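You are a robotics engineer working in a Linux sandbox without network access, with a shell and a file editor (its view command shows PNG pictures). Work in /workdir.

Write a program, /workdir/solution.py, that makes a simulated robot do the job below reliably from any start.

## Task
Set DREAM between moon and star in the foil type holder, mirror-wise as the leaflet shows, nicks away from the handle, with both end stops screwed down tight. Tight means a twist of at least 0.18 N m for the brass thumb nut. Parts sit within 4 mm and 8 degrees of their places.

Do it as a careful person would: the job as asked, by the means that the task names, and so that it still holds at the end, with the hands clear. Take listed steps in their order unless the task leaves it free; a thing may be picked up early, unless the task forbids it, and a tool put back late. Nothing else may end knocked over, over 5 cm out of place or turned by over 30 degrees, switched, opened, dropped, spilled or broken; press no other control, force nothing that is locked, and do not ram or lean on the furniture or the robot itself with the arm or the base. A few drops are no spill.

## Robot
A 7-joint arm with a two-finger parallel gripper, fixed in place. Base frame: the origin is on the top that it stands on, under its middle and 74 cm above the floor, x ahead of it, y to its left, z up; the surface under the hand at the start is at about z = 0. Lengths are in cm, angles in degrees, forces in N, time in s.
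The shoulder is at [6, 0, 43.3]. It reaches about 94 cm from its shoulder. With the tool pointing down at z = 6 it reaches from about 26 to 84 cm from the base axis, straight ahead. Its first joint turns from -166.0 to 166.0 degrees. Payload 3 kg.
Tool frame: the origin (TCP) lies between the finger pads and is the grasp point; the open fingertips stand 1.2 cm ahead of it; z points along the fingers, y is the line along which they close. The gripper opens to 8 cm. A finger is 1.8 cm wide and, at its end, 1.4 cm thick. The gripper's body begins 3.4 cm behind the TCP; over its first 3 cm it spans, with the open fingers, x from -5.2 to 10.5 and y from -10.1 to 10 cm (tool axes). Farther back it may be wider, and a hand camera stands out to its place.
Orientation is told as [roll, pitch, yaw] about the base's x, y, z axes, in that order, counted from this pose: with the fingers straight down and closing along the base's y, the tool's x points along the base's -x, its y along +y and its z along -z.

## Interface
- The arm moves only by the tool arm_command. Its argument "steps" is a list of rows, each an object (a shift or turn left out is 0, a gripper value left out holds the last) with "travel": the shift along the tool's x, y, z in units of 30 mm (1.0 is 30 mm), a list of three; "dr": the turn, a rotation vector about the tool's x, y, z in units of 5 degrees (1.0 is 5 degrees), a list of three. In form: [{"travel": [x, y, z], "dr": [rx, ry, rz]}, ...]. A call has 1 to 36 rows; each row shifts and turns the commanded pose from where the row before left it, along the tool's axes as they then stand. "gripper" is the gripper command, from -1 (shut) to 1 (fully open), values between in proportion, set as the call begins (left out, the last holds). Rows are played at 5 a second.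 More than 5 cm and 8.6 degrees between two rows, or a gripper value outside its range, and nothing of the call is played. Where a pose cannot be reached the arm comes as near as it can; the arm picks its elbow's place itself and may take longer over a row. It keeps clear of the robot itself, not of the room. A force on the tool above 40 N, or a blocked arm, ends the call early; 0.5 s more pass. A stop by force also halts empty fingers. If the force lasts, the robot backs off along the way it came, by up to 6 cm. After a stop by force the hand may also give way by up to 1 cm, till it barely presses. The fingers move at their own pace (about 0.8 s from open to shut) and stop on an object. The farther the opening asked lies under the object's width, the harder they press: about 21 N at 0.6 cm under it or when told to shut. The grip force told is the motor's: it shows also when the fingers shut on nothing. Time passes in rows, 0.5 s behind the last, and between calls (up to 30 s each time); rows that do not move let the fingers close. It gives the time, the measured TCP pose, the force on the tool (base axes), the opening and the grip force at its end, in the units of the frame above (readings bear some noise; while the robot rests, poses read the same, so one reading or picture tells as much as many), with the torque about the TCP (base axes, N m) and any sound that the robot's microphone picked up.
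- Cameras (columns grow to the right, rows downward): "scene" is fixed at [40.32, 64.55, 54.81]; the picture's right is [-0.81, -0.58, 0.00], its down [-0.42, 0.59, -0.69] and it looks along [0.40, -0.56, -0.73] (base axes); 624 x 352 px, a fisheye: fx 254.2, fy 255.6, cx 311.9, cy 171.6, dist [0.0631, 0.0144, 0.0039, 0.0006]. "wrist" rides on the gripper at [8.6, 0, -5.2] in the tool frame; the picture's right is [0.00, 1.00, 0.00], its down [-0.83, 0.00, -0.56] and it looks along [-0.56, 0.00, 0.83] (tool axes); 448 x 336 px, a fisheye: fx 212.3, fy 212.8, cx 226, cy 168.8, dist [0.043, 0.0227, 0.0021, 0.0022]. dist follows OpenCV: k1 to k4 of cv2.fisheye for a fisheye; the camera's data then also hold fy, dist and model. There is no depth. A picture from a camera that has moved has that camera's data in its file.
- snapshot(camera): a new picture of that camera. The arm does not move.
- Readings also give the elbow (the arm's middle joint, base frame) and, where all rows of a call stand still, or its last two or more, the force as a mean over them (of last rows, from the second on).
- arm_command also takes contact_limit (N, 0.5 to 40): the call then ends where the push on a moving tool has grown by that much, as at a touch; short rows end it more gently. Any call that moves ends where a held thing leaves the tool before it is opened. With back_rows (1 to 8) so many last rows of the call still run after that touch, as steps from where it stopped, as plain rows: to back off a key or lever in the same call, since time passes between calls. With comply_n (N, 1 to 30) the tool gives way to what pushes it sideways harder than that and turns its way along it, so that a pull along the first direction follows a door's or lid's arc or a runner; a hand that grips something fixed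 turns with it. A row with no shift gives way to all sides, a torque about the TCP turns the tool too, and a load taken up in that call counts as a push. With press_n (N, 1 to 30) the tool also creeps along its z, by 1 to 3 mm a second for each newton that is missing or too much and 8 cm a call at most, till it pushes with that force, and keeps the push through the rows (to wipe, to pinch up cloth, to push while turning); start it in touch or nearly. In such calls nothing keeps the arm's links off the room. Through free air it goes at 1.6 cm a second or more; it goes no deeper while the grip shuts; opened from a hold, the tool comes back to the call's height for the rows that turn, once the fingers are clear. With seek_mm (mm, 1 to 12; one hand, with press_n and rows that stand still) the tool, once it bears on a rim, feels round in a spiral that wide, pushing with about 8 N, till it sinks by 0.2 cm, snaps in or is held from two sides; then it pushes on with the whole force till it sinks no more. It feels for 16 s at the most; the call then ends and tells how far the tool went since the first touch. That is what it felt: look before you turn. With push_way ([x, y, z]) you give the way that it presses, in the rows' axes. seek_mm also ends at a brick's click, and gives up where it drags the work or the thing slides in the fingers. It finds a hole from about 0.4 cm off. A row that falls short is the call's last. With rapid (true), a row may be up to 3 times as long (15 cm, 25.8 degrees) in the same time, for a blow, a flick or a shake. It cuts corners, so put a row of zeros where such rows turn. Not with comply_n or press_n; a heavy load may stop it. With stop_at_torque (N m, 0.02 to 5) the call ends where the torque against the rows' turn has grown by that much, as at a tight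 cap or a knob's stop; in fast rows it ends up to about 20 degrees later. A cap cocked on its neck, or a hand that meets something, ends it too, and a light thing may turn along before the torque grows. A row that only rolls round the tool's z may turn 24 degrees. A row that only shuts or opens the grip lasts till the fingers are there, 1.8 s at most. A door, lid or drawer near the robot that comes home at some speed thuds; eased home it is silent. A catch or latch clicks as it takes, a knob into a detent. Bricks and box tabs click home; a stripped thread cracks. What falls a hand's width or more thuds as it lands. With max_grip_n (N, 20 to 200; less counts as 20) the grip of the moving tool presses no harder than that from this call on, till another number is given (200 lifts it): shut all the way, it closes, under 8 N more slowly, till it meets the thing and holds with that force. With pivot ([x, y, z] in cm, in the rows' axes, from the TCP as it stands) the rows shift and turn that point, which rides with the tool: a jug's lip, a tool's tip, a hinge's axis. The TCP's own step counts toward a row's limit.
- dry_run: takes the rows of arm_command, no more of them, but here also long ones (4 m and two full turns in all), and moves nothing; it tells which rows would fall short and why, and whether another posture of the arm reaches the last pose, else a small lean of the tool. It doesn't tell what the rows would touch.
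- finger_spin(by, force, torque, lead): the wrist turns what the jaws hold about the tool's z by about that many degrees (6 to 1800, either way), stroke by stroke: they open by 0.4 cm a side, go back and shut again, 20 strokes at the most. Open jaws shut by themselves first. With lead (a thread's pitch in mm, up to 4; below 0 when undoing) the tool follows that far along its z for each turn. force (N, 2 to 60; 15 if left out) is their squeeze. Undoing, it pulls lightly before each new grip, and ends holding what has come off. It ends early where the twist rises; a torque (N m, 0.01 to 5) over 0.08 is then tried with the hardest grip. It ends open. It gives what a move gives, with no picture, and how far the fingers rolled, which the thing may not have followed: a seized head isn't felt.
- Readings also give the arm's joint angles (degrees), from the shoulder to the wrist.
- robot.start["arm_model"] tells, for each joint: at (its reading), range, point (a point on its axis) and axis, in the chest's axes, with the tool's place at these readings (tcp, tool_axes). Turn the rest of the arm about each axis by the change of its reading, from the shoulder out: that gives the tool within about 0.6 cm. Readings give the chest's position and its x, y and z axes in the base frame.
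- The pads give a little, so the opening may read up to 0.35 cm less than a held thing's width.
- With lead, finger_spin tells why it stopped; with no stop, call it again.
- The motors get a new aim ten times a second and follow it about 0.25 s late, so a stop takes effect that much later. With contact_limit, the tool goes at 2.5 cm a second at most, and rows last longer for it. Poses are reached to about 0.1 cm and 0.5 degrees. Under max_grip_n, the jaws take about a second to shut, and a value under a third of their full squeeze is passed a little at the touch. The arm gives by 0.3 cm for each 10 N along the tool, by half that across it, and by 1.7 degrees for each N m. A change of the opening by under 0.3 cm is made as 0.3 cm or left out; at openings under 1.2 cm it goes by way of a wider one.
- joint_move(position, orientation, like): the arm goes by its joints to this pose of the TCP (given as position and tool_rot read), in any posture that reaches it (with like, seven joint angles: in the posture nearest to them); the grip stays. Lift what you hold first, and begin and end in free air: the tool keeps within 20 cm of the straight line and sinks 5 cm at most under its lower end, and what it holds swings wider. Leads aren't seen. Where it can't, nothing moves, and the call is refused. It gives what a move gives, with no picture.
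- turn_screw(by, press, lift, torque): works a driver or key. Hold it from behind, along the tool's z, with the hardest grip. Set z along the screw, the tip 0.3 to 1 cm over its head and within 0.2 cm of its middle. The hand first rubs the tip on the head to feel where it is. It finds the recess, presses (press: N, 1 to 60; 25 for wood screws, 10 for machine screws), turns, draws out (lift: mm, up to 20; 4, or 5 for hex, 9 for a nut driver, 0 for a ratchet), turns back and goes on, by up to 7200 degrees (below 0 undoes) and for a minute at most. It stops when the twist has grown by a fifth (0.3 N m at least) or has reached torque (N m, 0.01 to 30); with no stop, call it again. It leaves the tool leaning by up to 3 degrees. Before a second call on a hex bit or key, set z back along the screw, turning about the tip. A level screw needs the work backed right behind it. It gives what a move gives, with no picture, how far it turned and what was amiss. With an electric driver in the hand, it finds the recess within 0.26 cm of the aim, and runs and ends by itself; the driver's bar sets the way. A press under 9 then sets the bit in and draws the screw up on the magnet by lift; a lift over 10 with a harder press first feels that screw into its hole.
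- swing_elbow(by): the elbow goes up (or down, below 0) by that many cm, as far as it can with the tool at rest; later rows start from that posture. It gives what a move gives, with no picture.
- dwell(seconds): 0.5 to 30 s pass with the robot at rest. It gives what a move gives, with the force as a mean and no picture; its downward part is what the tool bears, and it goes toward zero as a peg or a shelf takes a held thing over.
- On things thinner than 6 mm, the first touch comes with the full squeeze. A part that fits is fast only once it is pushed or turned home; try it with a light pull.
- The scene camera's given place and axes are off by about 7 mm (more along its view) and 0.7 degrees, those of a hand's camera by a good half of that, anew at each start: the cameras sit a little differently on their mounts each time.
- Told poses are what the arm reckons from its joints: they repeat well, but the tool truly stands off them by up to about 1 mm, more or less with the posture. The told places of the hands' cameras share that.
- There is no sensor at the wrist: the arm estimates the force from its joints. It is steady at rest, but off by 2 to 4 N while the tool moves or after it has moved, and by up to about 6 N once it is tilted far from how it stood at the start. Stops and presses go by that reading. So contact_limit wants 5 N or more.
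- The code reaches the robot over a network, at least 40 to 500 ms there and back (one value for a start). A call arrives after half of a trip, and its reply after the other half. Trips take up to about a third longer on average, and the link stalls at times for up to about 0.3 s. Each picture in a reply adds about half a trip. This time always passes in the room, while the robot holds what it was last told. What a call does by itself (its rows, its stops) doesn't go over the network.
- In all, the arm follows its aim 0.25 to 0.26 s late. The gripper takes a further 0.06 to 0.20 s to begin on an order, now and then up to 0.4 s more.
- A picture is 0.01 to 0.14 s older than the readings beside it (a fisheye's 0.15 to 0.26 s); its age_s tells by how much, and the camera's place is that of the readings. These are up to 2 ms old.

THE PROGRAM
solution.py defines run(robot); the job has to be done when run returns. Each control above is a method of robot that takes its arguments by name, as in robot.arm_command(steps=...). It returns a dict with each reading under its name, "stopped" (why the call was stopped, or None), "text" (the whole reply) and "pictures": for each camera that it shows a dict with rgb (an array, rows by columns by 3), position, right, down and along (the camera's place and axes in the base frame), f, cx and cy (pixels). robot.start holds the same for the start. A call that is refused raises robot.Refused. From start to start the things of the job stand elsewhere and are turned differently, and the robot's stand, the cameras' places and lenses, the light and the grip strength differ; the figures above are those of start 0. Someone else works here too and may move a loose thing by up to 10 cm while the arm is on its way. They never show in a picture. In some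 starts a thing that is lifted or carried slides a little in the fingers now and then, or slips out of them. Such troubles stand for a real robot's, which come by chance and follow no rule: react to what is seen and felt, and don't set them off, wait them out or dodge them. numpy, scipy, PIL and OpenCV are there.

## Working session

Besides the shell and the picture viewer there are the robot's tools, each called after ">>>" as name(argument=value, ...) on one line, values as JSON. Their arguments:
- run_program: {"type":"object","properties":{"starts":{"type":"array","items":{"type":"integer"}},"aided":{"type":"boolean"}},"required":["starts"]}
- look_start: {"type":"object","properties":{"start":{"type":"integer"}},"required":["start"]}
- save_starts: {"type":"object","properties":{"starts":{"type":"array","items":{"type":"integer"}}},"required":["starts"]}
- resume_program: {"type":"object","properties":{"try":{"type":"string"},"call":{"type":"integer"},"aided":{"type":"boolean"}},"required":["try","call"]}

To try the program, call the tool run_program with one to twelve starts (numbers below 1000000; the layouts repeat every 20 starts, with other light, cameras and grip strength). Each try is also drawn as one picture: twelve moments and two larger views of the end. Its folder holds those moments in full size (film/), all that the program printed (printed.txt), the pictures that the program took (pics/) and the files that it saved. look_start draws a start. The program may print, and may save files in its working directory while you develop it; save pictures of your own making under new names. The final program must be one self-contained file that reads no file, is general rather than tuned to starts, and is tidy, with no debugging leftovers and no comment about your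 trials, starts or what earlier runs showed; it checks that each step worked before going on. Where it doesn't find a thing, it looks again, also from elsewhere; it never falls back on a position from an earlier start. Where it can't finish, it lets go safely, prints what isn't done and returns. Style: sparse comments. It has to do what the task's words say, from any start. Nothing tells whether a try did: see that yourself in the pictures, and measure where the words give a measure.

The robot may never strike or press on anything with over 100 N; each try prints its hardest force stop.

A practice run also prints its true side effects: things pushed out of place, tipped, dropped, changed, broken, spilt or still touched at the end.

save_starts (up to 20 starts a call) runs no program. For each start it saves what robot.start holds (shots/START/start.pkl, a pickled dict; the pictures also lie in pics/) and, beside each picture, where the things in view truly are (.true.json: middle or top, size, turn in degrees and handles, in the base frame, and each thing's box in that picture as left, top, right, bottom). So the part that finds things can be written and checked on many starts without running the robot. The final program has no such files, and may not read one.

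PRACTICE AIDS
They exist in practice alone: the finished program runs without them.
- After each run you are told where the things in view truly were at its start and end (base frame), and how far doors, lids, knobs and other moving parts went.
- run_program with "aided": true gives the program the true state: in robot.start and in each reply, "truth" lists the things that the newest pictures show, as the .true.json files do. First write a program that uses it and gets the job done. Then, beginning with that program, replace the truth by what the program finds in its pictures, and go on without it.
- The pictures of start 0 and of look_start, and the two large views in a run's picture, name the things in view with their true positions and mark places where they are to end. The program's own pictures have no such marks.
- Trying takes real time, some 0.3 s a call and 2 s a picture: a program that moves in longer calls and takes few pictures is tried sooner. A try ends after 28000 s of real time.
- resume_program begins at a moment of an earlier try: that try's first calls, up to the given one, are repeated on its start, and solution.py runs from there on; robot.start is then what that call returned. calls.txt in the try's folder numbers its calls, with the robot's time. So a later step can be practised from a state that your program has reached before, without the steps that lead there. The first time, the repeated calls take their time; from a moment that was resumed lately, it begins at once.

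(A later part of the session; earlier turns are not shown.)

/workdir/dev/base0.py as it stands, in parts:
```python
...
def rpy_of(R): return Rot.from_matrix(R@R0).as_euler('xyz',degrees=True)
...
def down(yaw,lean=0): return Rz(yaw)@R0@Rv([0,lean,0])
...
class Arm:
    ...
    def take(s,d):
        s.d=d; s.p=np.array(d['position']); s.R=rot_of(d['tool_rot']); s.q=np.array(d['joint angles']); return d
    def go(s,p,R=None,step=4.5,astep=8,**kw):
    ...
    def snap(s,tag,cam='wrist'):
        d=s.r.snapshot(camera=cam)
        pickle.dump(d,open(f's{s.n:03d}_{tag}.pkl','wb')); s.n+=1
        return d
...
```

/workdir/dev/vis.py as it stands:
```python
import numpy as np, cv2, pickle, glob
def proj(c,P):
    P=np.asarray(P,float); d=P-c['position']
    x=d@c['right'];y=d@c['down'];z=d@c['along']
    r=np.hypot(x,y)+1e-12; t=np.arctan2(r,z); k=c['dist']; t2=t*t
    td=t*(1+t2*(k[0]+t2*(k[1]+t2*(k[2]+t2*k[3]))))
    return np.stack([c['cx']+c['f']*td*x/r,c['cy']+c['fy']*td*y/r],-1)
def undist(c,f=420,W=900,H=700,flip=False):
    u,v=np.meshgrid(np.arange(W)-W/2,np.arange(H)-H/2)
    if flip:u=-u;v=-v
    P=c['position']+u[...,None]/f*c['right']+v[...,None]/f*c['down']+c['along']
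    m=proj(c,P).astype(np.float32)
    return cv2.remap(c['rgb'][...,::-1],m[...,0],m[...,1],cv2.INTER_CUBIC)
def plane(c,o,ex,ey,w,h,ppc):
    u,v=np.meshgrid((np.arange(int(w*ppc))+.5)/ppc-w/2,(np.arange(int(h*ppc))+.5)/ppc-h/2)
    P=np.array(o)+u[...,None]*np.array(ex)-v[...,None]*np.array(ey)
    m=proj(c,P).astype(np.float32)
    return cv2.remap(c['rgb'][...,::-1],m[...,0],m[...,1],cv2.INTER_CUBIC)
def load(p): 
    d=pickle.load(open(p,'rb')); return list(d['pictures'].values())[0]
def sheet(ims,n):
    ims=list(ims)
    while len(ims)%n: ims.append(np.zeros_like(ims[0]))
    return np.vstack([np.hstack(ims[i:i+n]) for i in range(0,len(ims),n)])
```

View /workdir/v/a.png

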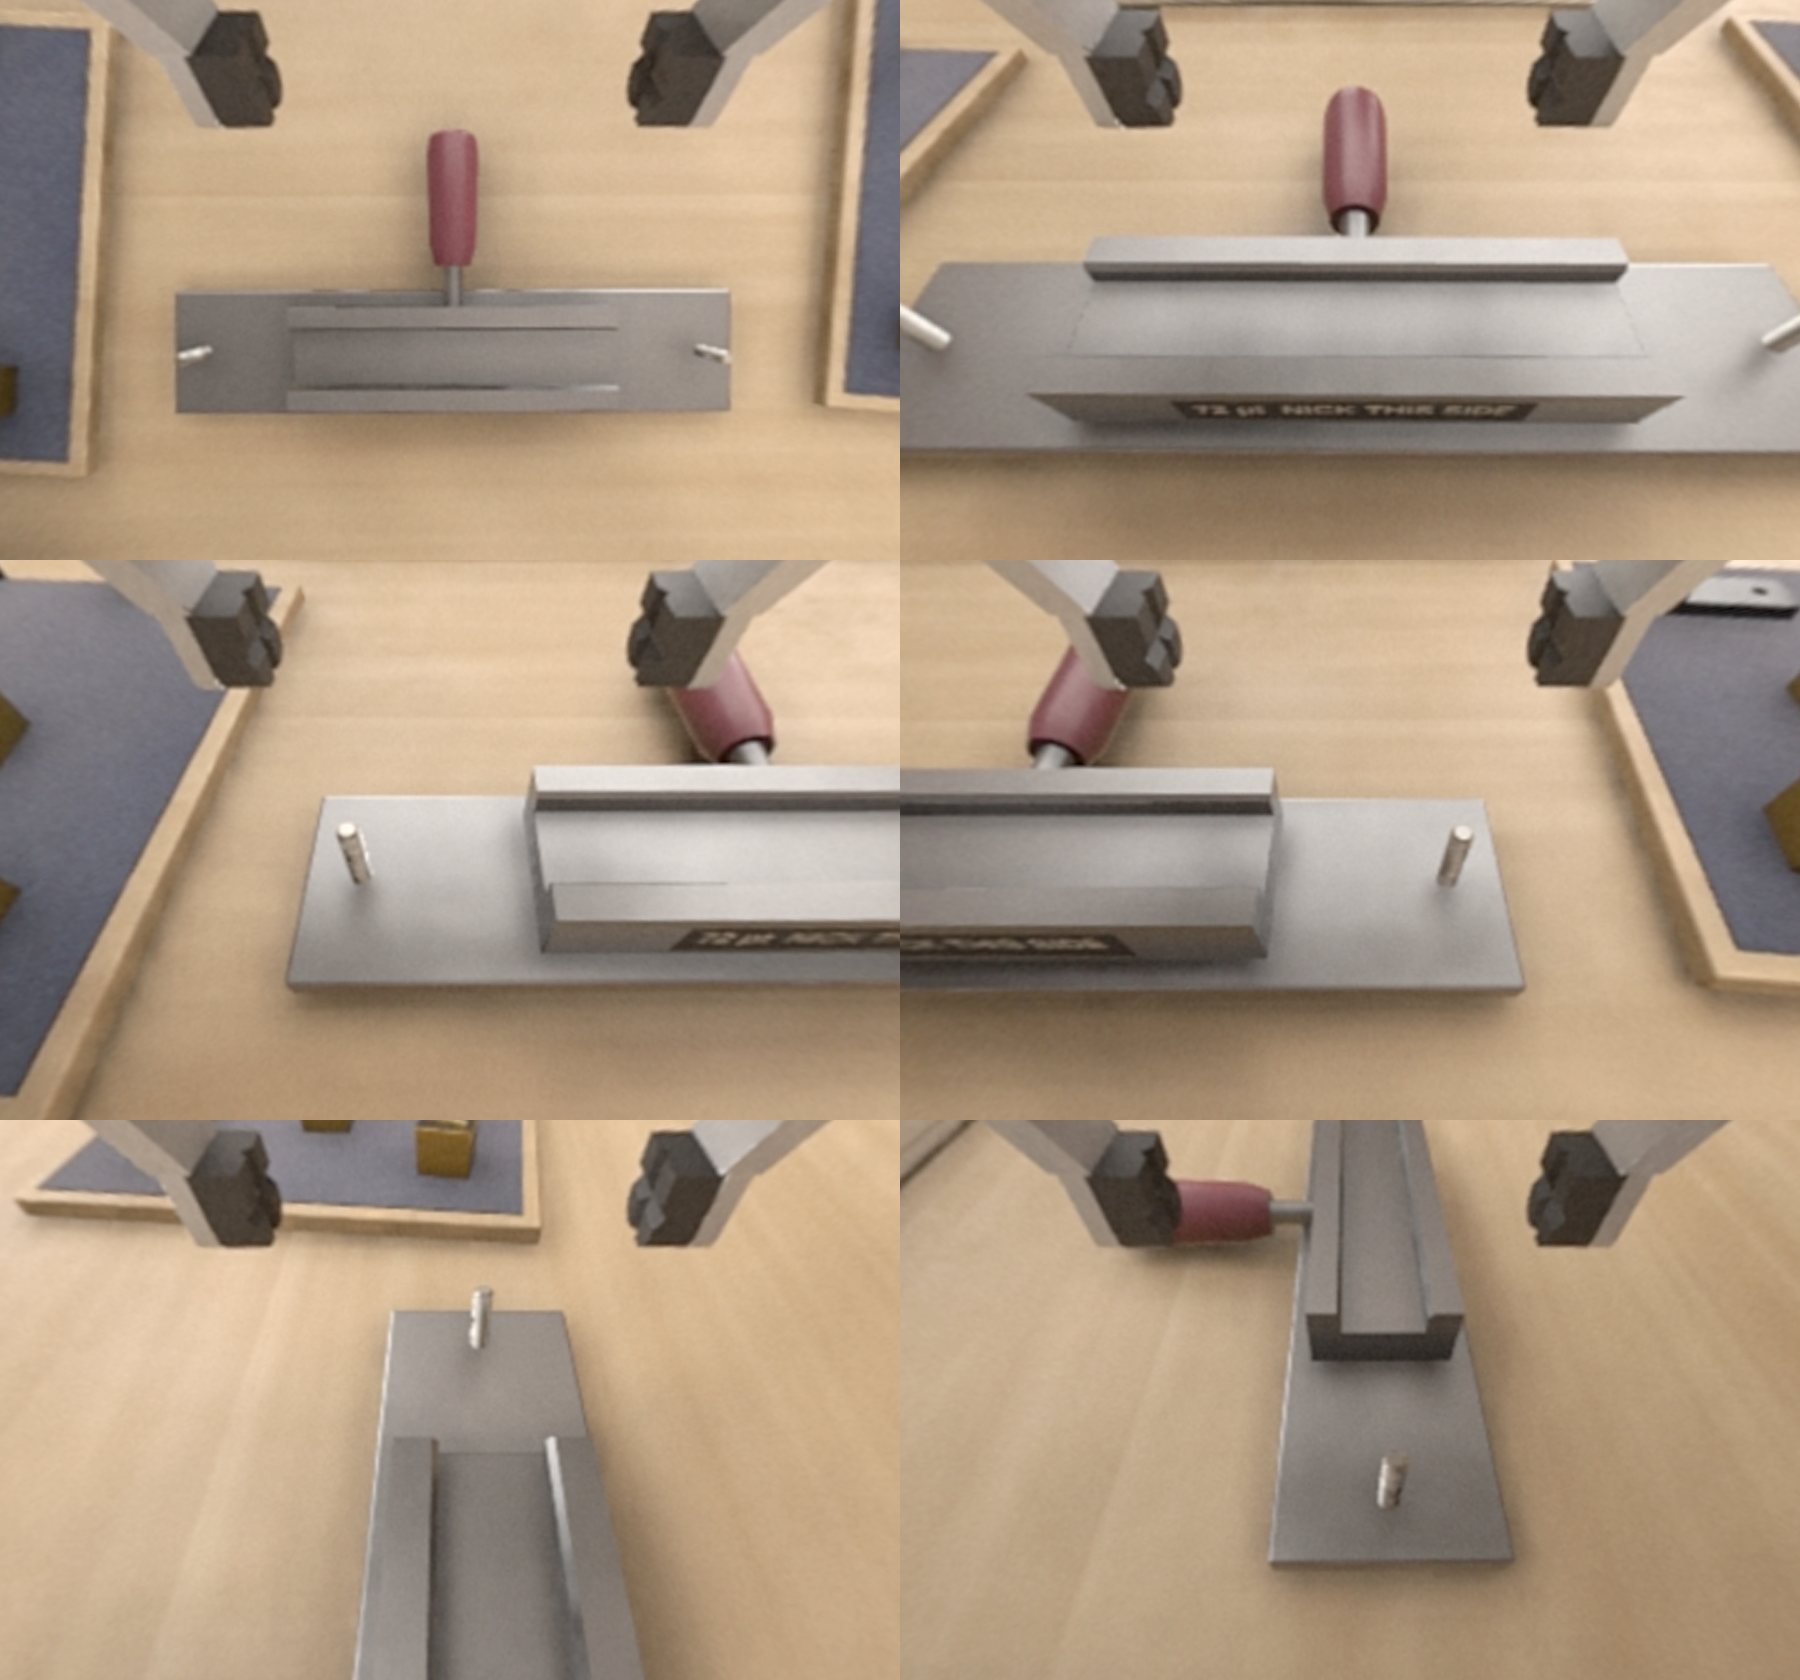

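View /workdir/v/b.png

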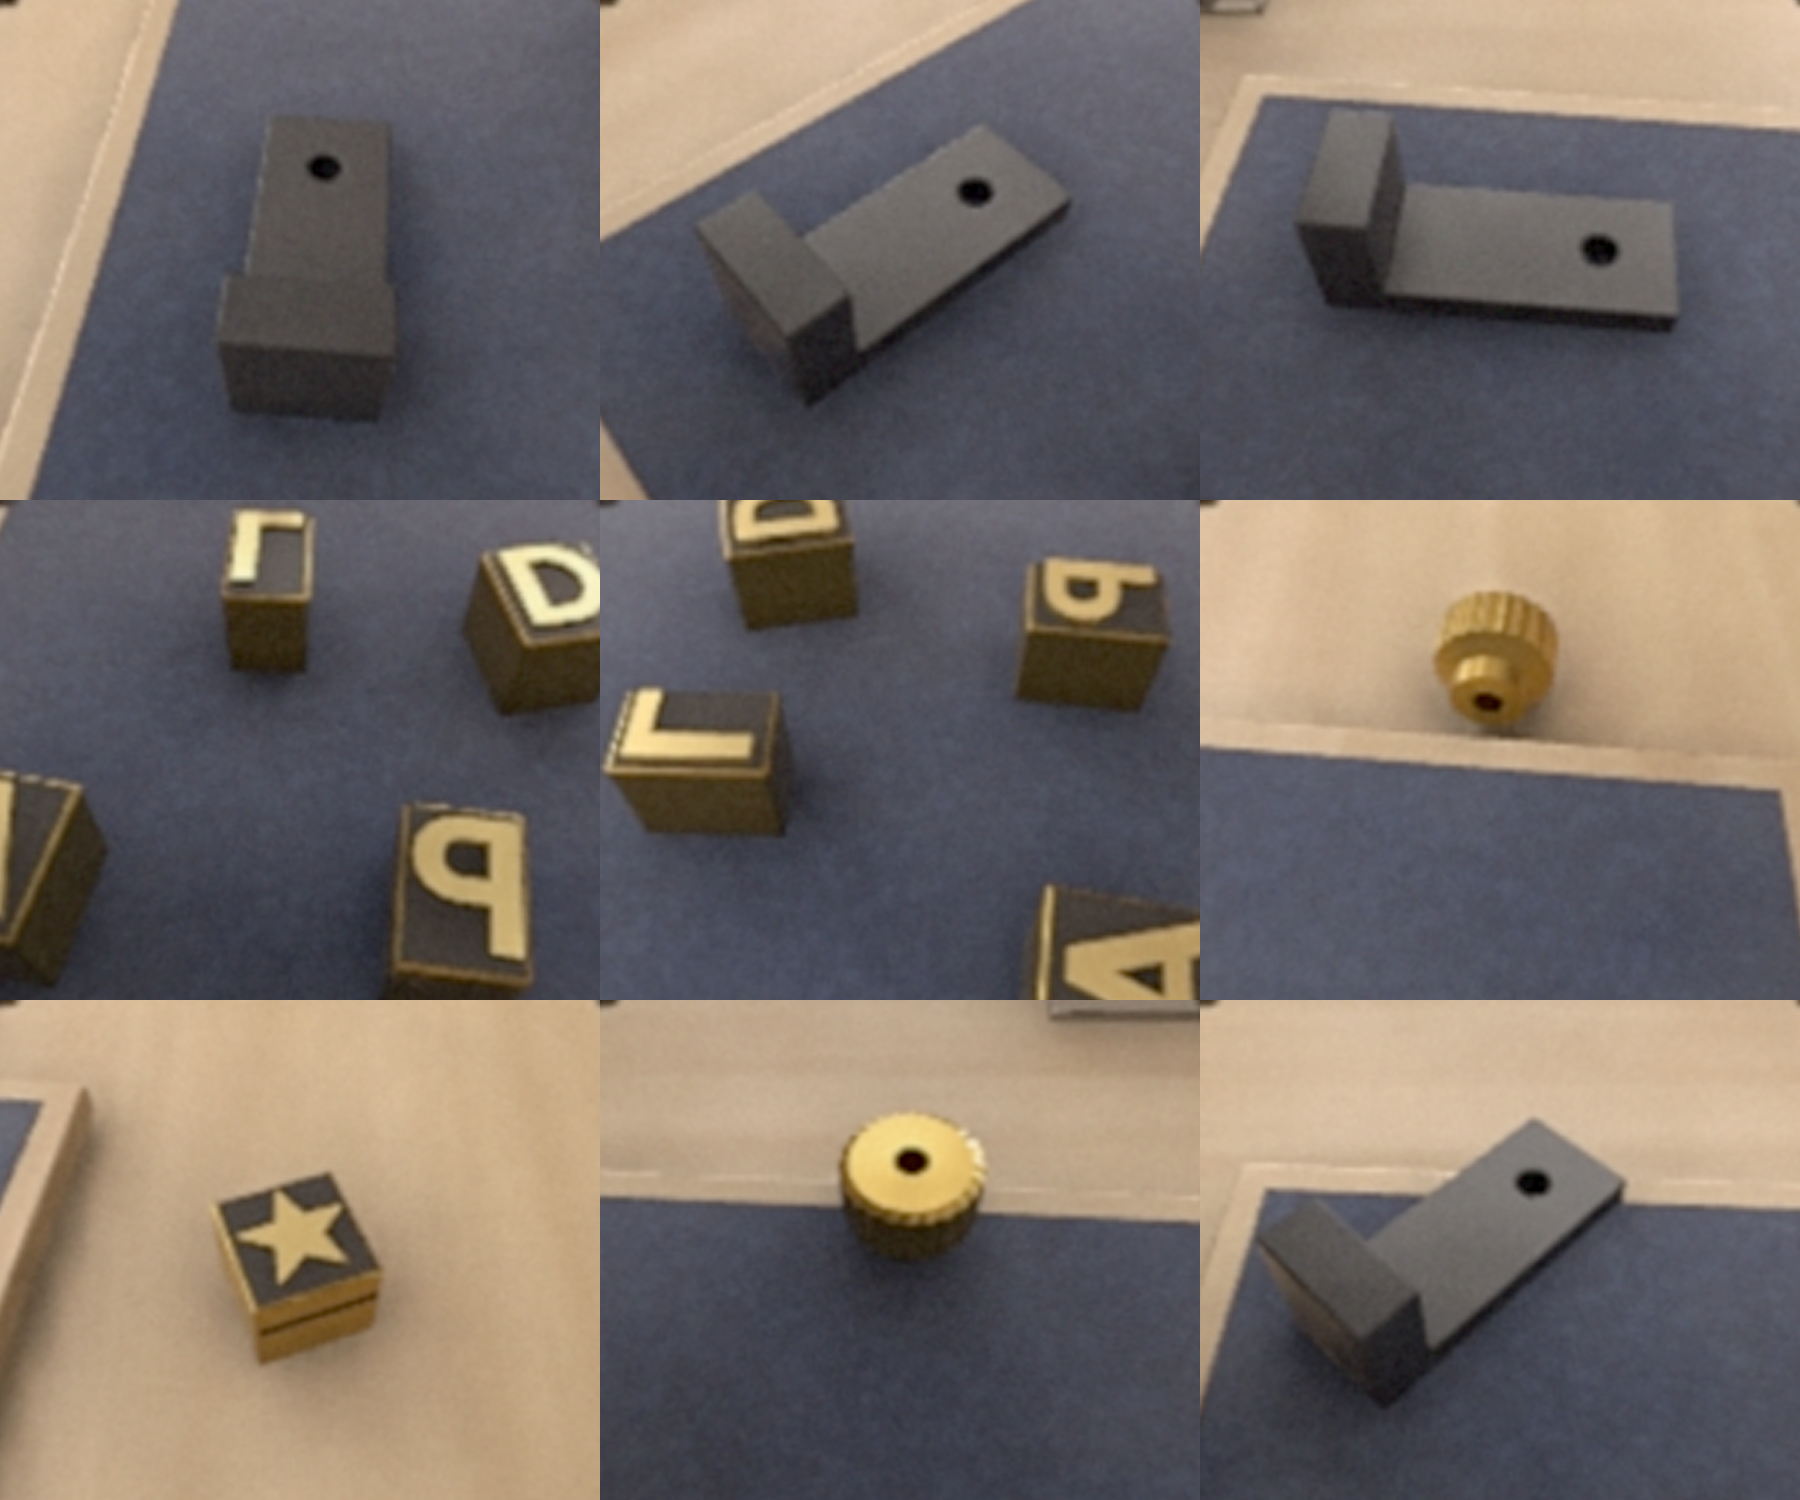

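View /workdir/v/c.png

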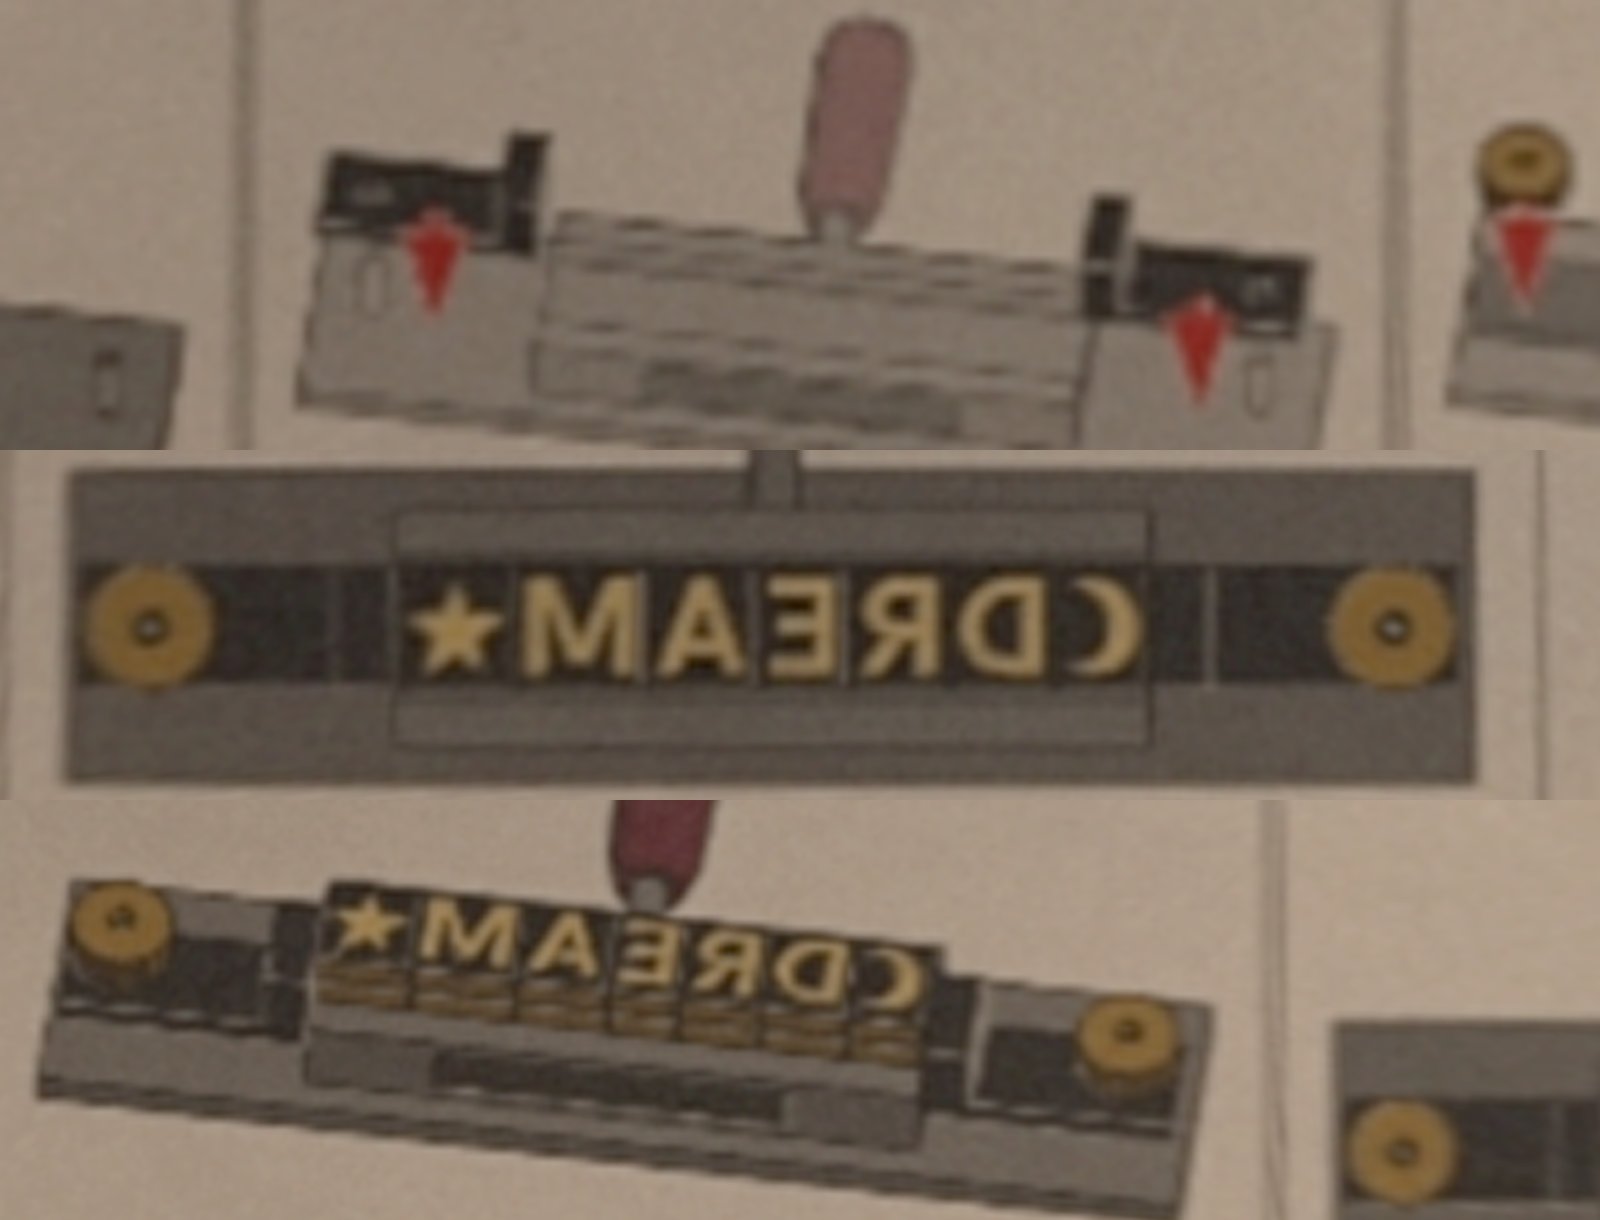

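```bash
cd /workdir
cat dev/base0.py > solution.py; cat >> solution.py <<'E'
import sys,time
def run(robot):
    sys.stdout=open('log.txt','w',buffering=1)
    t=time.time(); x=np.random.rand(1500,1500); x@x; print('cpu',time.time()-t)
    t=time.time(); sum(i*i for i in range(3000000)); print('py',time.time()-t)
    import os; print(os.cpu_count())
    a=Arm(robot)
    sc=robot.start['pictures']['scene']
    a.go([20,40,38],down(0))
    c=sc['position']+sc['along']*24
    for yaw in (35,-55,125):
        a.go([c[0]+4,c[1]-6,42],down(yaw)); a.snap('hand','scene')
    for yaw in (125,35):
        a.go([c[0]+4,c[1]-6,48],down(yaw)); a.snap('hand','scene')
    a.go([45,10,20],down(0))
    def row(t=(0,0,0),r=(0,0,0),n=1,**k):
        p0=a.p.copy();R1=a.R.copy()
        d=a.take(robot.arm_command(steps=[dict(travel=[v/3 for v in t],dr=[v/5 for v in r])]*n,**k))
        print('row',t,r,n,k,'->',d['position'],d['tool_rot'],'d',(R1.T@(a.p-p0)).round(2),d['contact_force'],d['time_s'],d['gripper_width'],d['grip_force'])
    for i in range(3): row()
    for i in range(3): row((.03,0,0))
    for i in range(3): row((.1,0,0))
    for i in range(3): row((0,.3,0))
    for i in range(3): row((0,0,1))
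    for i in range(3): row((0,0,-3))
    for i in range(2): row((0,0,.3),n=10)
    for i in range(2): row()
    for i in range(3): row(r=(0,0,.3))
    for i in range(3): row(r=(.3,0,0))
    for i in range(3): a.go([45,10,20],down(0))
    for g in (.5,0,-.25,-.5,-1,1):
        row(gripper=g); a.snap('fing')
    print(robot.dwell(seconds=1)['text'])
    def dry(p,R):
        rv=Rot.from_matrix(a.R.T@R).as_rotvec(degrees=True)
        d=robot.dry_run(steps=[dict(travel=list(a.R.T@(np.array(p)-a.p)/3),dr=list(rv/5))])
        print('dry',p,rpy_of(R).round(),d)
    dry([90,0,2],down(0))
    a.go([30,30,25],down(45)); a.go([5,32,25],down(90)); a.snap('plinth')
    for y in (26,22,18):
        for yaw in (0,90,-90): dry([0,y,3],down(yaw))
    dry([-15,18,20],down(90))
    a.go([-12,34,25],down(90)); a.snap('plinth')
    a.go([-12,34,25],down(90,30)); a.snap('plinth')
    a.go([15,32,25],down(90,30)); a.snap('plinth')
    try:
        d=a.take(robot.joint_move(position=[5,32,22],orientation=[0,0,-90])); print(d['text']); a.snap('plinth')
        a.go([-12,32,22],down(-90)); a.snap('plinth')
    except robot.Refused as e: print('ref',e)
    try:
        d=a.take(robot.joint_move(position=[40,20,22],orientation=[0,0,0],like=[30,10,0,150,0,20,30])); print(d['text'])
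    except robot.Refused as e: print('ref',e)
E
```

```text
(no output)
```

>>> run_program(starts=[7])

```text
start 7: the program ran to its end; ended at 99 s after 81 calls; force stops 0; side effects: none; picture: runs/004_start7/film.png
truly, at the start (base frame, cm): foil type holder middle [43.0, 30.0, 1.7], turned 0.0 degrees; star ornament middle [79.6, 15.5, 1.2], turned -154.0 degrees; brass letter m middle [8.9, 30.4, 2.4], turned 178.0 degrees; brass letter a middle [68.2, 25.0, 2.4], turned 2.0 degrees; brass letter e middle [15.9, 29.8, 2.4], turned 1.0 degrees; brass letter r middle [4.9, 24.0, 2.4], turned -11.0 degrees; brass letter d middle [77.6, 33.2, 2.4], turned -76.0 degrees; moon ornament middle [11.8, 23.4, 2.4], turned 82.0 degrees; black end stop middle [8.2, 38.3, 2.5], turned -5.0 degrees; black end stop middle [65.4, 40.2, 2.5], turned -141.0 degrees; brass thumb nut middle [1.0, 45.1, 1.0], turned -147.0 degrees; brass thumb nut middle [76.6, 44.9, 2.2], turned 150.0 degrees; first type board middle [12.4, 30.9, 0.6], turned -5.0 degrees; brass letter k middle [18.8, 22.9, 2.4], turned -5.0 degrees; foil type leaflet middle [41.9, 60.1, 13.3], turned 1.0 degrees; dollar coin middle [18.0, 79.0, 18.1], turned -90.0 degrees
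truly, at the end (base frame, cm): foil type holder middle [43.0, 30.0, 1.7], turned 0.0 degrees; star ornament middle [79.6, 15.5, 1.2], turned -154.0 degrees; brass letter m middle [8.9, 30.4, 2.4], turned 178.0 degrees; brass letter a middle [68.2, 25.0, 2.4], turned 2.0 degrees; brass letter e middle [15.9, 29.8, 2.4], turned 1.0 degrees; brass letter r middle [4.9, 24.0, 2.4], turned -11.0 degrees; brass letter d middle [77.6, 33.2, 2.4], turned -76.0 degrees; moon ornament middle [11.8, 23.4, 2.4], turned 82.0 degrees; black end stop middle [8.2, 38.3, 2.5], turned -5.0 degrees; black end stop middle [65.4, 40.2, 2.5], turned -141.0 degrees; brass thumb nut middle [1.0, 45.1, 1.0], turned -147.0 degrees; brass thumb nut middle [76.6, 44.9, 2.2], turned 150.0 degrees; brass letter k middle [18.8, 22.9, 2.4], turned -5.0 degrees; first type board middle [12.4, 30.9, 0.6], turned -5.0 degrees; brass letter l middle [70.7, 32.2, 2.4], turned -169.0 degrees; brass letter p middle [75.1, 26.0, 2.4], turned 5.0 degrees
```

```bash
cd /workdir; cat runs/004*/log.txt
```

```text
cpu 0.11907958984375
py 0.1245579719543457
2
go [20. 40. 38.] [0. 0. 0.] -> [19.97, 39.98, 37.91] [0.1, 0.0, 0.0] None [1.1, 0.2, -1.9] [70.4, -17.7, 0.3, 146.0, 0.2, 51.6, 70.6] []
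go [54.24 41.68 42.  ] [ 0.  0. 35.] -> [54.31, 41.69, 42.1] [0.3, 0.4, 35.1] None [-0.2, 1.2, -1.0] [56.8, 17.0, -18.1, 98.2, 6.1, 66.0, 1.8] []
go [54.24 41.68 42.  ] [  0.   0. -55.] -> [54.23, 41.66, 41.96] [0.2, -0.4, -55.3] None [0.4, -0.9, -0.6] [63.8, 17.4, -25.7, 99.1, 7.8, 65.1, 91.2] []
go [54.24 41.68 42.  ] [  0.   0. 125.] -> [54.1, 41.79, 42.03] [0.5, 0.2, -117.0] None [0.4, -0.5, 0.1] [94.5, 92.1, -116.1, 93.3, 90.6, 115.7, 118.7] []
go [54.24 41.68 48.  ] [  0.   0. 125.] -> [54.2, 41.61, 41.9] [0.5, 0.0, -117.2] None [0.7, 1.0, -0.4] [94.4, 92.0, -115.9, 93.3, 90.4, 115.6, 118.8] []
go [54.24 41.68 48.  ] [ 0.  0. 35.] -> [54.26, 41.68, 47.99] [0.3, 0.0, 35.1] None [-0.3, -0.1, -0.9] [97.3, 71.3, -105.9, 87.1, 71.6, 106.1, -30.2] []
go [45. 10. 20.] [0. 0. 0.] -> [44.97, 9.91, 20.1] [-0.2, -0.3, 0.2] None [-0.2, -0.8, -1.3] [109.7, 79.9, -84.8, 148.4, 89.1, 78.4, -38.3] []
row (0, 0, 0) (0, 0, 0) 1 {} -> [44.97, 9.92, 20.09] [-0.3, -0.3, 0.3] d [0.   0.01 0.01] [0.1, -0.7, -1.4] 21.5 8.0 0.1
row (0, 0, 0) (0, 0, 0) 1 {} -> [44.97, 9.92, 20.09] [-0.3, -0.3, 0.3] d [0. 0. 0.] [0.0, -1.0, -1.5] 22.5 8.0 0.1
row (0, 0, 0) (0, 0, 0) 1 {} -> [44.97, 9.92, 20.09] [-0.3, -0.3, 0.3] d [0. 0. 0.] [-0.1, -1.1, -1.5] 23.5 8.0 0.1
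row (0.03, 0, 0) (0, 0, 0) 1 {} -> [44.97, 9.92, 20.09] [-0.3, -0.3, 0.3] d [0. 0. 0.] [0.0, -1.0, -1.4] 24.4 8.0 0.0
row (0.03, 0, 0) (0, 0, 0) 1 {} -> [44.97, 9.92, 20.09] [-0.3, -0.3, 0.3] d [0. 0. 0.] [0.0, -1.0, -1.5] 25.4 8.0 0.1
row (0.03, 0, 0) (0, 0, 0) 1 {} -> [44.97, 9.92, 20.09] [-0.3, -0.3, 0.3] d [0. 0. 0.] [-0.1, -1.0, -1.4] 26.4 8.0 0.1
row (0.1, 0, 0) (0, 0, 0) 1 {} -> [44.85, 9.96, 20.07] [-0.3, -0.3, 0.3] d [0.12 0.04 0.02] [0.6, -0.4, -0.5] 27.4 8.0 0.1
row (0.1, 0, 0) (0, 0, 0) 1 {} -> [44.73, 9.86, 20.08] [-0.3, -0.3, 0.3] d [ 0.12 -0.1  -0.01] [0.6, -1.1, -0.6] 28.4 8.0 0.0
row (0.1, 0, 0) (0, 0, 0) 1 {} -> [44.61, 9.9, 20.07] [-0.3, -0.3, 0.3] d [0.12 0.04 0.01] [0.9, -0.1, -1.2] 29.3 8.0 0.3
row (0, 0.3, 0) (0, 0, 0) 1 {} -> [44.65, 10.16, 20.06] [-0.3, -0.3, 0.3] d [-0.04  0.26  0.01] [-1.3, -0.7, -1.1] 30.3 8.0 0.1
row (0, 0.3, 0) (0, 0, 0) 1 {} -> [44.64, 10.45, 20.04] [-0.3, -0.3, 0.3] d [0.01 0.29 0.02] [0.0, -0.5, -0.8] 31.3 8.0 0.0
row (0, 0.3, 0) (0, 0, 0) 1 {} -> [44.67, 10.79, 20.04] [-0.3, -0.3, 0.3] d [-0.03  0.34 -0.  ] [-0.7, -1.1, -0.7] 32.3 8.0 0.1
row (0, 0, 1) (0, 0, 0) 1 {} -> [44.68, 10.78, 19.1] [-0.3, -0.3, 0.3] d [-0.01 -0.01  0.94] [-0.4, -0.4, 0.0] 33.2 8.0 0.0
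row (0, 0, 1) (0, 0, 0) 1 {} -> [44.69, 10.8, 18.04] [-0.3, -0.3, 0.3] d [-0.    0.03  1.06] [-1.7, -0.2, -1.3] 34.2 8.0 0.1
row (0, 0, 1) (0, 0, 0) 1 {} -> [44.66, 10.82, 17.03] [-0.3, -0.3, 0.3] d [0.04 0.03 1.01] [-0.1, -1.0, -0.8] 35.2 8.0 0.1
row (0, 0, -3) (0, 0, 0) 1 {} -> [44.63, 10.81, 20.11] [-0.2, -0.4, 0.3] d [ 0.01 -0.03 -3.08] [0.3, 0.5, -1.8] 36.1 8.0 0.1
row (0, 0, -3) (0, 0, 0) 1 {} -> [44.61, 10.78, 23.07] [-0.3, -0.4, 0.3] d [-0.   -0.04 -2.96] [-0.4, 0.2, -1.4] 37.1 8.0 0.1
row (0, 0, -3) (0, 0, 0) 1 {} -> [44.62, 10.83, 26.07] [-0.3, -0.4, 0.3] d [-0.03  0.03 -3.  ] [-0.4, -0.3, -1.6] 38.1 8.0 0.1
row (0, 0, 0.3) (0, 0, 0) 10 {} -> [44.6, 10.8, 23.06] [-0.3, -0.3, 0.3] d [ 0.04 -0.01  3.01] [-0.5, -0.9, -1.3] 40.8 8.0 0.0
row (0, 0, 0.3) (0, 0, 0) 10 {} -> [44.61, 10.81, 20.03] [-0.2, -0.3, 0.3] d [0.01 0.03 3.03] [-0.2, -0.9, -0.3] 43.6 8.0 0.0
row (0, 0, 0) (0, 0, 0) 1 {} -> [44.6, 10.81, 20.04] [-0.3, -0.3, 0.3] d [ 0.01  0.   -0.01] [-0.2, -0.9, -0.5] 44.6 8.0 0.0
row (0, 0, 0) (0, 0, 0) 1 {} -> [44.6, 10.81, 20.04] [-0.3, -0.3, 0.3] d [0. 0. 0.] [0.0, -0.8, -0.5] 45.5 8.0 0.1
row (0, 0, 0) (0, 0, 0.3) 1 {} -> [44.6, 10.81, 20.04] [-0.3, -0.3, -0.2] d [0. 0. 0.] [-0.1, -0.1, -0.3] 46.5 8.0 0.1
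row (0, 0, 0) (0, 0, 0.3) 1 {} -> [44.6, 10.8, 20.04] [-0.3, -0.3, -0.8] d [-0.   -0.01  0.  ] [0.0, -0.1, -0.1] 47.5 8.0 0.1
row (0, 0, 0) (0, 0, 0.3) 1 {} -> [44.6, 10.81, 20.04] [-0.3, -0.3, -0.7] d [ 0.    0.01 -0.  ] [-0.2, -0.2, -0.2] 48.4 8.0 0.1
row (0, 0, 0) (0.3, 0, 0) 1 {} -> [44.6, 10.81, 20.04] [-0.3, -0.3, -0.7] d [0. 0. 0.] [-0.2, -0.2, -0.1] 49.4 8.0 0.1
row (0, 0, 0) (0.3, 0, 0) 1 {} -> [44.6, 10.83, 20.04] [-1.0, -0.1, -0.7] d [ 0.    0.02 -0.  ] [-0.2, -1.1, -1.4] 50.4 8.0 0.0
row (0, 0, 0) (0.3, 0, 0) 1 {} -> [44.6, 10.82, 20.03] [-0.9, -0.2, -0.7] d [-0.   -0.01  0.01] [-0.2, -1.2, -1.3] 51.4 8.0 0.0
go [45. 10. 20.] [0. 0. 0.] -> [45.01, 9.98, 20.04] [-0.5, 0.1, -0.2] None [-1.0, 0.8, -2.5] [109.5, 80.0, -84.8, 148.0, 88.6, 78.6, -37.6] []
go [45. 10. 20.] [0. 0. 0.] -> [45.0, 9.98, 20.03] [0.2, -0.1, -0.2] None [-0.7, 0.1, -2.6] [109.4, 79.7, -84.8, 148.2, 89.1, 78.6, -38.1] []
go [45. 10. 20.] [0. 0. 0.] -> [45.0, 10.0, 20.02] [0.2, -0.1, 0.3] None [-0.2, 0.3, -2.4] [109.4, 79.7, -84.8, 148.2, 89.1, 78.6, -38.6] []
row (0, 0, 0) (0, 0, 0) 1 {'gripper': 0.5} -> [45.0, 9.98, 19.92] [0.2, -0.1, 0.3] d [ 0.   -0.02  0.1 ] [-0.7, 0.0, -1.8] 55.6 6.01 0.0
row (0, 0, 0) (0, 0, 0) 1 {'gripper': 0} -> [45.0, 9.98, 19.91] [0.2, -0.1, 0.3] d [ 0.   -0.    0.01] [-0.6, 0.0, -1.9] 57.1 4.0 0.0
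row (0, 0, 0) (0, 0, 0) 1 {'gripper': -0.25} -> [45.0, 9.98, 19.91] [0.2, -0.1, 0.3] d [0. 0. 0.] [-0.8, -0.2, -1.8] 58.7 3.01 0.0
row (0, 0, 0) (0, 0, 0) 1 {'gripper': -0.5} -> [45.0, 10.0, 20.02] [0.2, -0.1, 0.3] d [-0.    0.02 -0.11] [-1.0, 0.0, -1.6] 60.5 2.01 0.1
row (0, 0, 0) (0, 0, 0) 1 {'gripper': -1} -> [45.0, 10.0, 20.01] [0.2, -0.1, 0.3] d [ 0.   -0.    0.01] [-1.0, 0.1, -1.7] 62.2 0.0 25.9
row (0, 0, 0) (0, 0, 0) 1 {'gripper': 1} -> [45.0, 10.0, 20.0] [0.2, -0.1, 0.3] d [ 0.   -0.    0.01] [-0.9, -0.2, -1.7] 64.4 8.0 0.1
time_s: 66.6
position: [45.0, 10.0, 20.0]
tool_rot: [0.2, -0.1, 0.3]
contact_force: [-0.9, -0.1, -1.8]
mean force: [-0.99, -0.04, -1.71]
torque: [-0.03, 0.01, -0.04]
gripper_width: 8.0
grip_force: 0.0
joint angles: [109.4, 79.7, -84.8, 148.2, 89.1, 78.5, -38.6]
elbow: [3.39, 32.21, 48.19]
chest position: [-0.0, 0.01, 43.29]
chest axes: [[1.0, 0.0, 0.0], [0.0, 1.0, 0.0], [0.0, 0.0, 1.0]]
dry [90, 0, 2] [0. 0. 0.] {'stopped': None, 'text': 'would fall short: row 1 (row 1: the arm is stretched; short by 6.3 cm and 0.0 degrees; no clear posture reaches the last pose from here)', 'would fall short': 'row 1 (row 1: the arm is stretched; short by 6.3 cm and 0.0 degrees; no clear posture reaches the last pose from here)', 'pictures': {}}
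go [30. 30. 25.] [ 0.  0. 45.] -> [30.03, 30.05, 24.96] [0.1, 0.0, 45.0] None [0.3, -0.1, -1.5] [85.5, -8.5, -36.2, 158.8, -10.4, 28.4, 13.7] []
go [ 5. 32. 25.] [ 0.  0. 90.] -> [5.01, 31.95, 25.03] [-0.1, 0.4, 89.9] None [0.6, 1.2, -0.5] [108.6, -18.8, -20.6, 169.8, -13.8, 28.9, 11.3] []
dry [0, 26, 3] [0. 0. 0.] {'stopped': None, 'text': "would fall short: row 1 (row 1: the arm would meet the robot's body; short by 6.0 cm and 23.0 degrees; no clear posture reaches the last pose from here)", 'would fall short': "row 1 (row 1: the arm would meet the robot's body; short by 6.0 cm and 23.0 degrees; no clear posture reaches the last pose from here)", 'pictures': {}}
dry [0, 26, 3] [ 0.  0. 90.] {'stopped': None, 'text': "would fall short: row 1 (row 1: the arm would meet the robot's body; short by 4.2 cm and 0.0 degrees; no clear posture reaches the last pose from here; it does with the tool turned by [-30.0, 0.0, 0.0] degrees about the base axes)", 'would fall short': "row 1 (row 1: the arm would meet the robot's body; short by 4.2 cm and 0.0 degrees; no clear posture reaches the last pose from here; it does with the tool turned by [-30.0, 0.0, 0.0] degrees about the base axes)", 'pictures': {}}
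dry [0, 26, 3] [  0.   0. -90.] {'stopped': None, 'text': "would fall short: row 1 (row 1: the arm would meet the robot's body; short by 4.2 cm and 33.0 degrees; no clear posture reaches the last pose from here; it does with the tool turned by [-11.0, -11.0, 0.0] degrees about the base axes)", 'would fall short': "row 1 (row 1: the arm would meet the robot's body; short by 4.2 cm and 33.0 degrees; no clear posture reaches the last pose from here; it does with the tool turned by [-11.0, -11.0, 0.0] degrees about the base axes)", 'pictures': {}}
dry [0, 22, 3] [0. 0. 0.] {'stopped': None, 'text': "would fall short: row 1 (row 1: the arm would meet the robot's body; short by 9.7 cm and 36.0 degrees; no clear posture reaches the last pose from here)", 'would fall short': "row 1 (row 1: the arm would meet the robot's body; short by 9.7 cm and 36.0 degrees; no clear posture reaches the last pose from here)", 'pictures': {}}
dry [0, 22, 3] [ 0.  0. 90.] {'stopped': None, 'text': 'would fall short: row 1 (row 1: joint 1, 4 at its end (1 is at the shoulder); short by 16.0 cm and 0.0 degrees; no clear posture reaches the last pose from here; it does with the tool turned by [-30.0, 0.0, 0.0] degrees about the base axes)', 'would fall short': 'row 1 (row 1: joint 1, 4 at its end (1 is at the shoulder); short by 16.0 cm and 0.0 degrees; no clear posture reaches the last pose from here; it does with the tool turned by [-30.0, 0.0, 0.0] degrees about the base axes)', 'pictures': {}}
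dry [0, 22, 3] [  0.   0. -90.] {'stopped': None, 'text': "would fall short: row 1 (row 1: the arm would meet the robot's body; short by 11.3 cm and 82.0 degrees; no clear posture reaches the last pose from here)", 'would fall short': "row 1 (row 1: the arm would meet the robot's body; short by 11.3 cm and 82.0 degrees; no clear posture reaches the last pose from here)", 'pictures': {}}
dry [0, 18, 3] [0. 0. 0.] {'stopped': None, 'text': "would fall short: row 1 (row 1: the arm would meet the robot's body; short by 13.7 cm and 46.0 degrees; no clear posture reaches the last pose from here)", 'would fall short': "row 1 (row 1: the arm would meet the robot's body; short by 13.7 cm and 46.0 degrees; no clear posture reaches the last pose from here)", 'pictures': {}}
dry [0, 18, 3] [ 0.  0. 90.] {'stopped': None, 'text': "would fall short: row 1 (row 1: the arm would meet the robot's body; short by 13.0 cm and 0.0 degrees; no clear posture reaches the last pose from here)", 'would fall short': "row 1 (row 1: the arm would meet the robot's body; short by 13.0 cm and 0.0 degrees; no clear posture reaches the last pose from here)", 'pictures': {}}
dry [0, 18, 3] [  0.   0. -90.] {'stopped': None, 'text': "would fall short: row 1 (row 1: the arm would meet the robot's body; short by 13.9 cm and 94.0 degrees; no clear posture reaches the last pose from here)", 'would fall short': "row 1 (row 1: the arm would meet the robot's body; short by 13.9 cm and 94.0 degrees; no clear posture reaches the last pose from here)", 'pictures': {}}
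dry [-15, 18, 20] [ 0.  0. 90.] {'stopped': None, 'text': "would fall short: row 1 (row 1: the arm would meet the robot's body; short by 14.5 cm and 0.0 degrees; no clear posture reaches the last pose from here)", 'would fall short': "row 1 (row 1: the arm would meet the robot's body; short by 14.5 cm and 0.0 degrees; no clear posture reaches the last pose from here)", 'pictures': {}}
go [-12.  34.  25.] [ 0.  0. 90.] -> [-9.89, 33.84, 25.06] [0.1, 0.1, 90.2] None [0.8, 0.0, -0.5] [163.7, -13.7, -53.2, 160.1, -22.0, 30.0, 40.4] []
go [-12.  34.  25.] [-0. 30. 90.] -> [-11.98, 33.98, 25.02] [-0.1, 29.7, 90.0] None [-0.7, 0.3, -1.8] [156.0, 7.7, -42.7, 139.1, 17.8, 64.5, 10.4] []
go [15. 32. 25.] [-0. 30. 90.] -> [15.05, 31.9, 24.9] [0.3, 29.9, 89.9] None [0.1, -0.4, -1.9] [121.4, -1.0, -44.4, 147.9, -7.6, 62.4, -7.3] []
time_s: 89.5
position: [5.03, 31.99, 22.03]
tool_rot: [0.1, 0.1, -90.0]
contact_force: [-1.3, -0.2, -1.9]
torque: [0.08, -0.06, 0.05]
gripper_width: 8.0
grip_force: 0.0
joint angles: [70.0, -11.7, 26.0, 170.3, 14.2, 20.8, -187.7]
elbow: [2.9, 1.99, 75.79]
chest position: [-0.0, 0.01, 43.29]
chest axes: [[1.0, 0.0, 0.0], [0.0, 1.0, 0.0], [0.0, 0.0, 1.0]]
go [-12.  32.  22.] [  0.   0. -90.] -> [-7.79, 31.91, 21.96] [0.2, 0.0, -90.1] None [-0.2, -0.7, -1.1] [155.2, -8.8, -46.3, 165.2, -17.8, 21.8, -144.2] []
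time_s: 98.8
position: [40.03, 20.0, 22.01]
tool_rot: [0.0, -0.2, -0.1]
contact_force: [-0.4, 0.4, -0.9]
torque: [-0.11, 0.09, -0.03]
gripper_width: 8.0
grip_force: 0.0
joint angles: [60.9, -0.2, -30.5, 157.4, -0.5, 22.6, 31.0]
elbow: [13.09, 4.11, 74.9]
chest position: [-0.0, 0.01, 43.29]
chest axes: [[1.0, 0.0, 0.0], [0.0, 1.0, 0.0], [0.0, 0.0, 1.0]]
```

```bash
cd /workdir/dev; python3 -c "
from vis import *
F=sorted(glob.glob('../runs/004_start7/s0*.pkl'))
C=[load(f) for f in F]
def g(i): return (255*(i/255.)**.7).astype(np.uint8)
cv2.imwrite('../v/a.png',sheet([c['rgb'][:,100:-100,::-1] for c in C[:5]],3))
cv2.imwrite('../v/b.png',g(sheet([c['rgb'][::-1,::-1,::-1] for c in C[5:]],4)))
"
```

```text
(no output)
```

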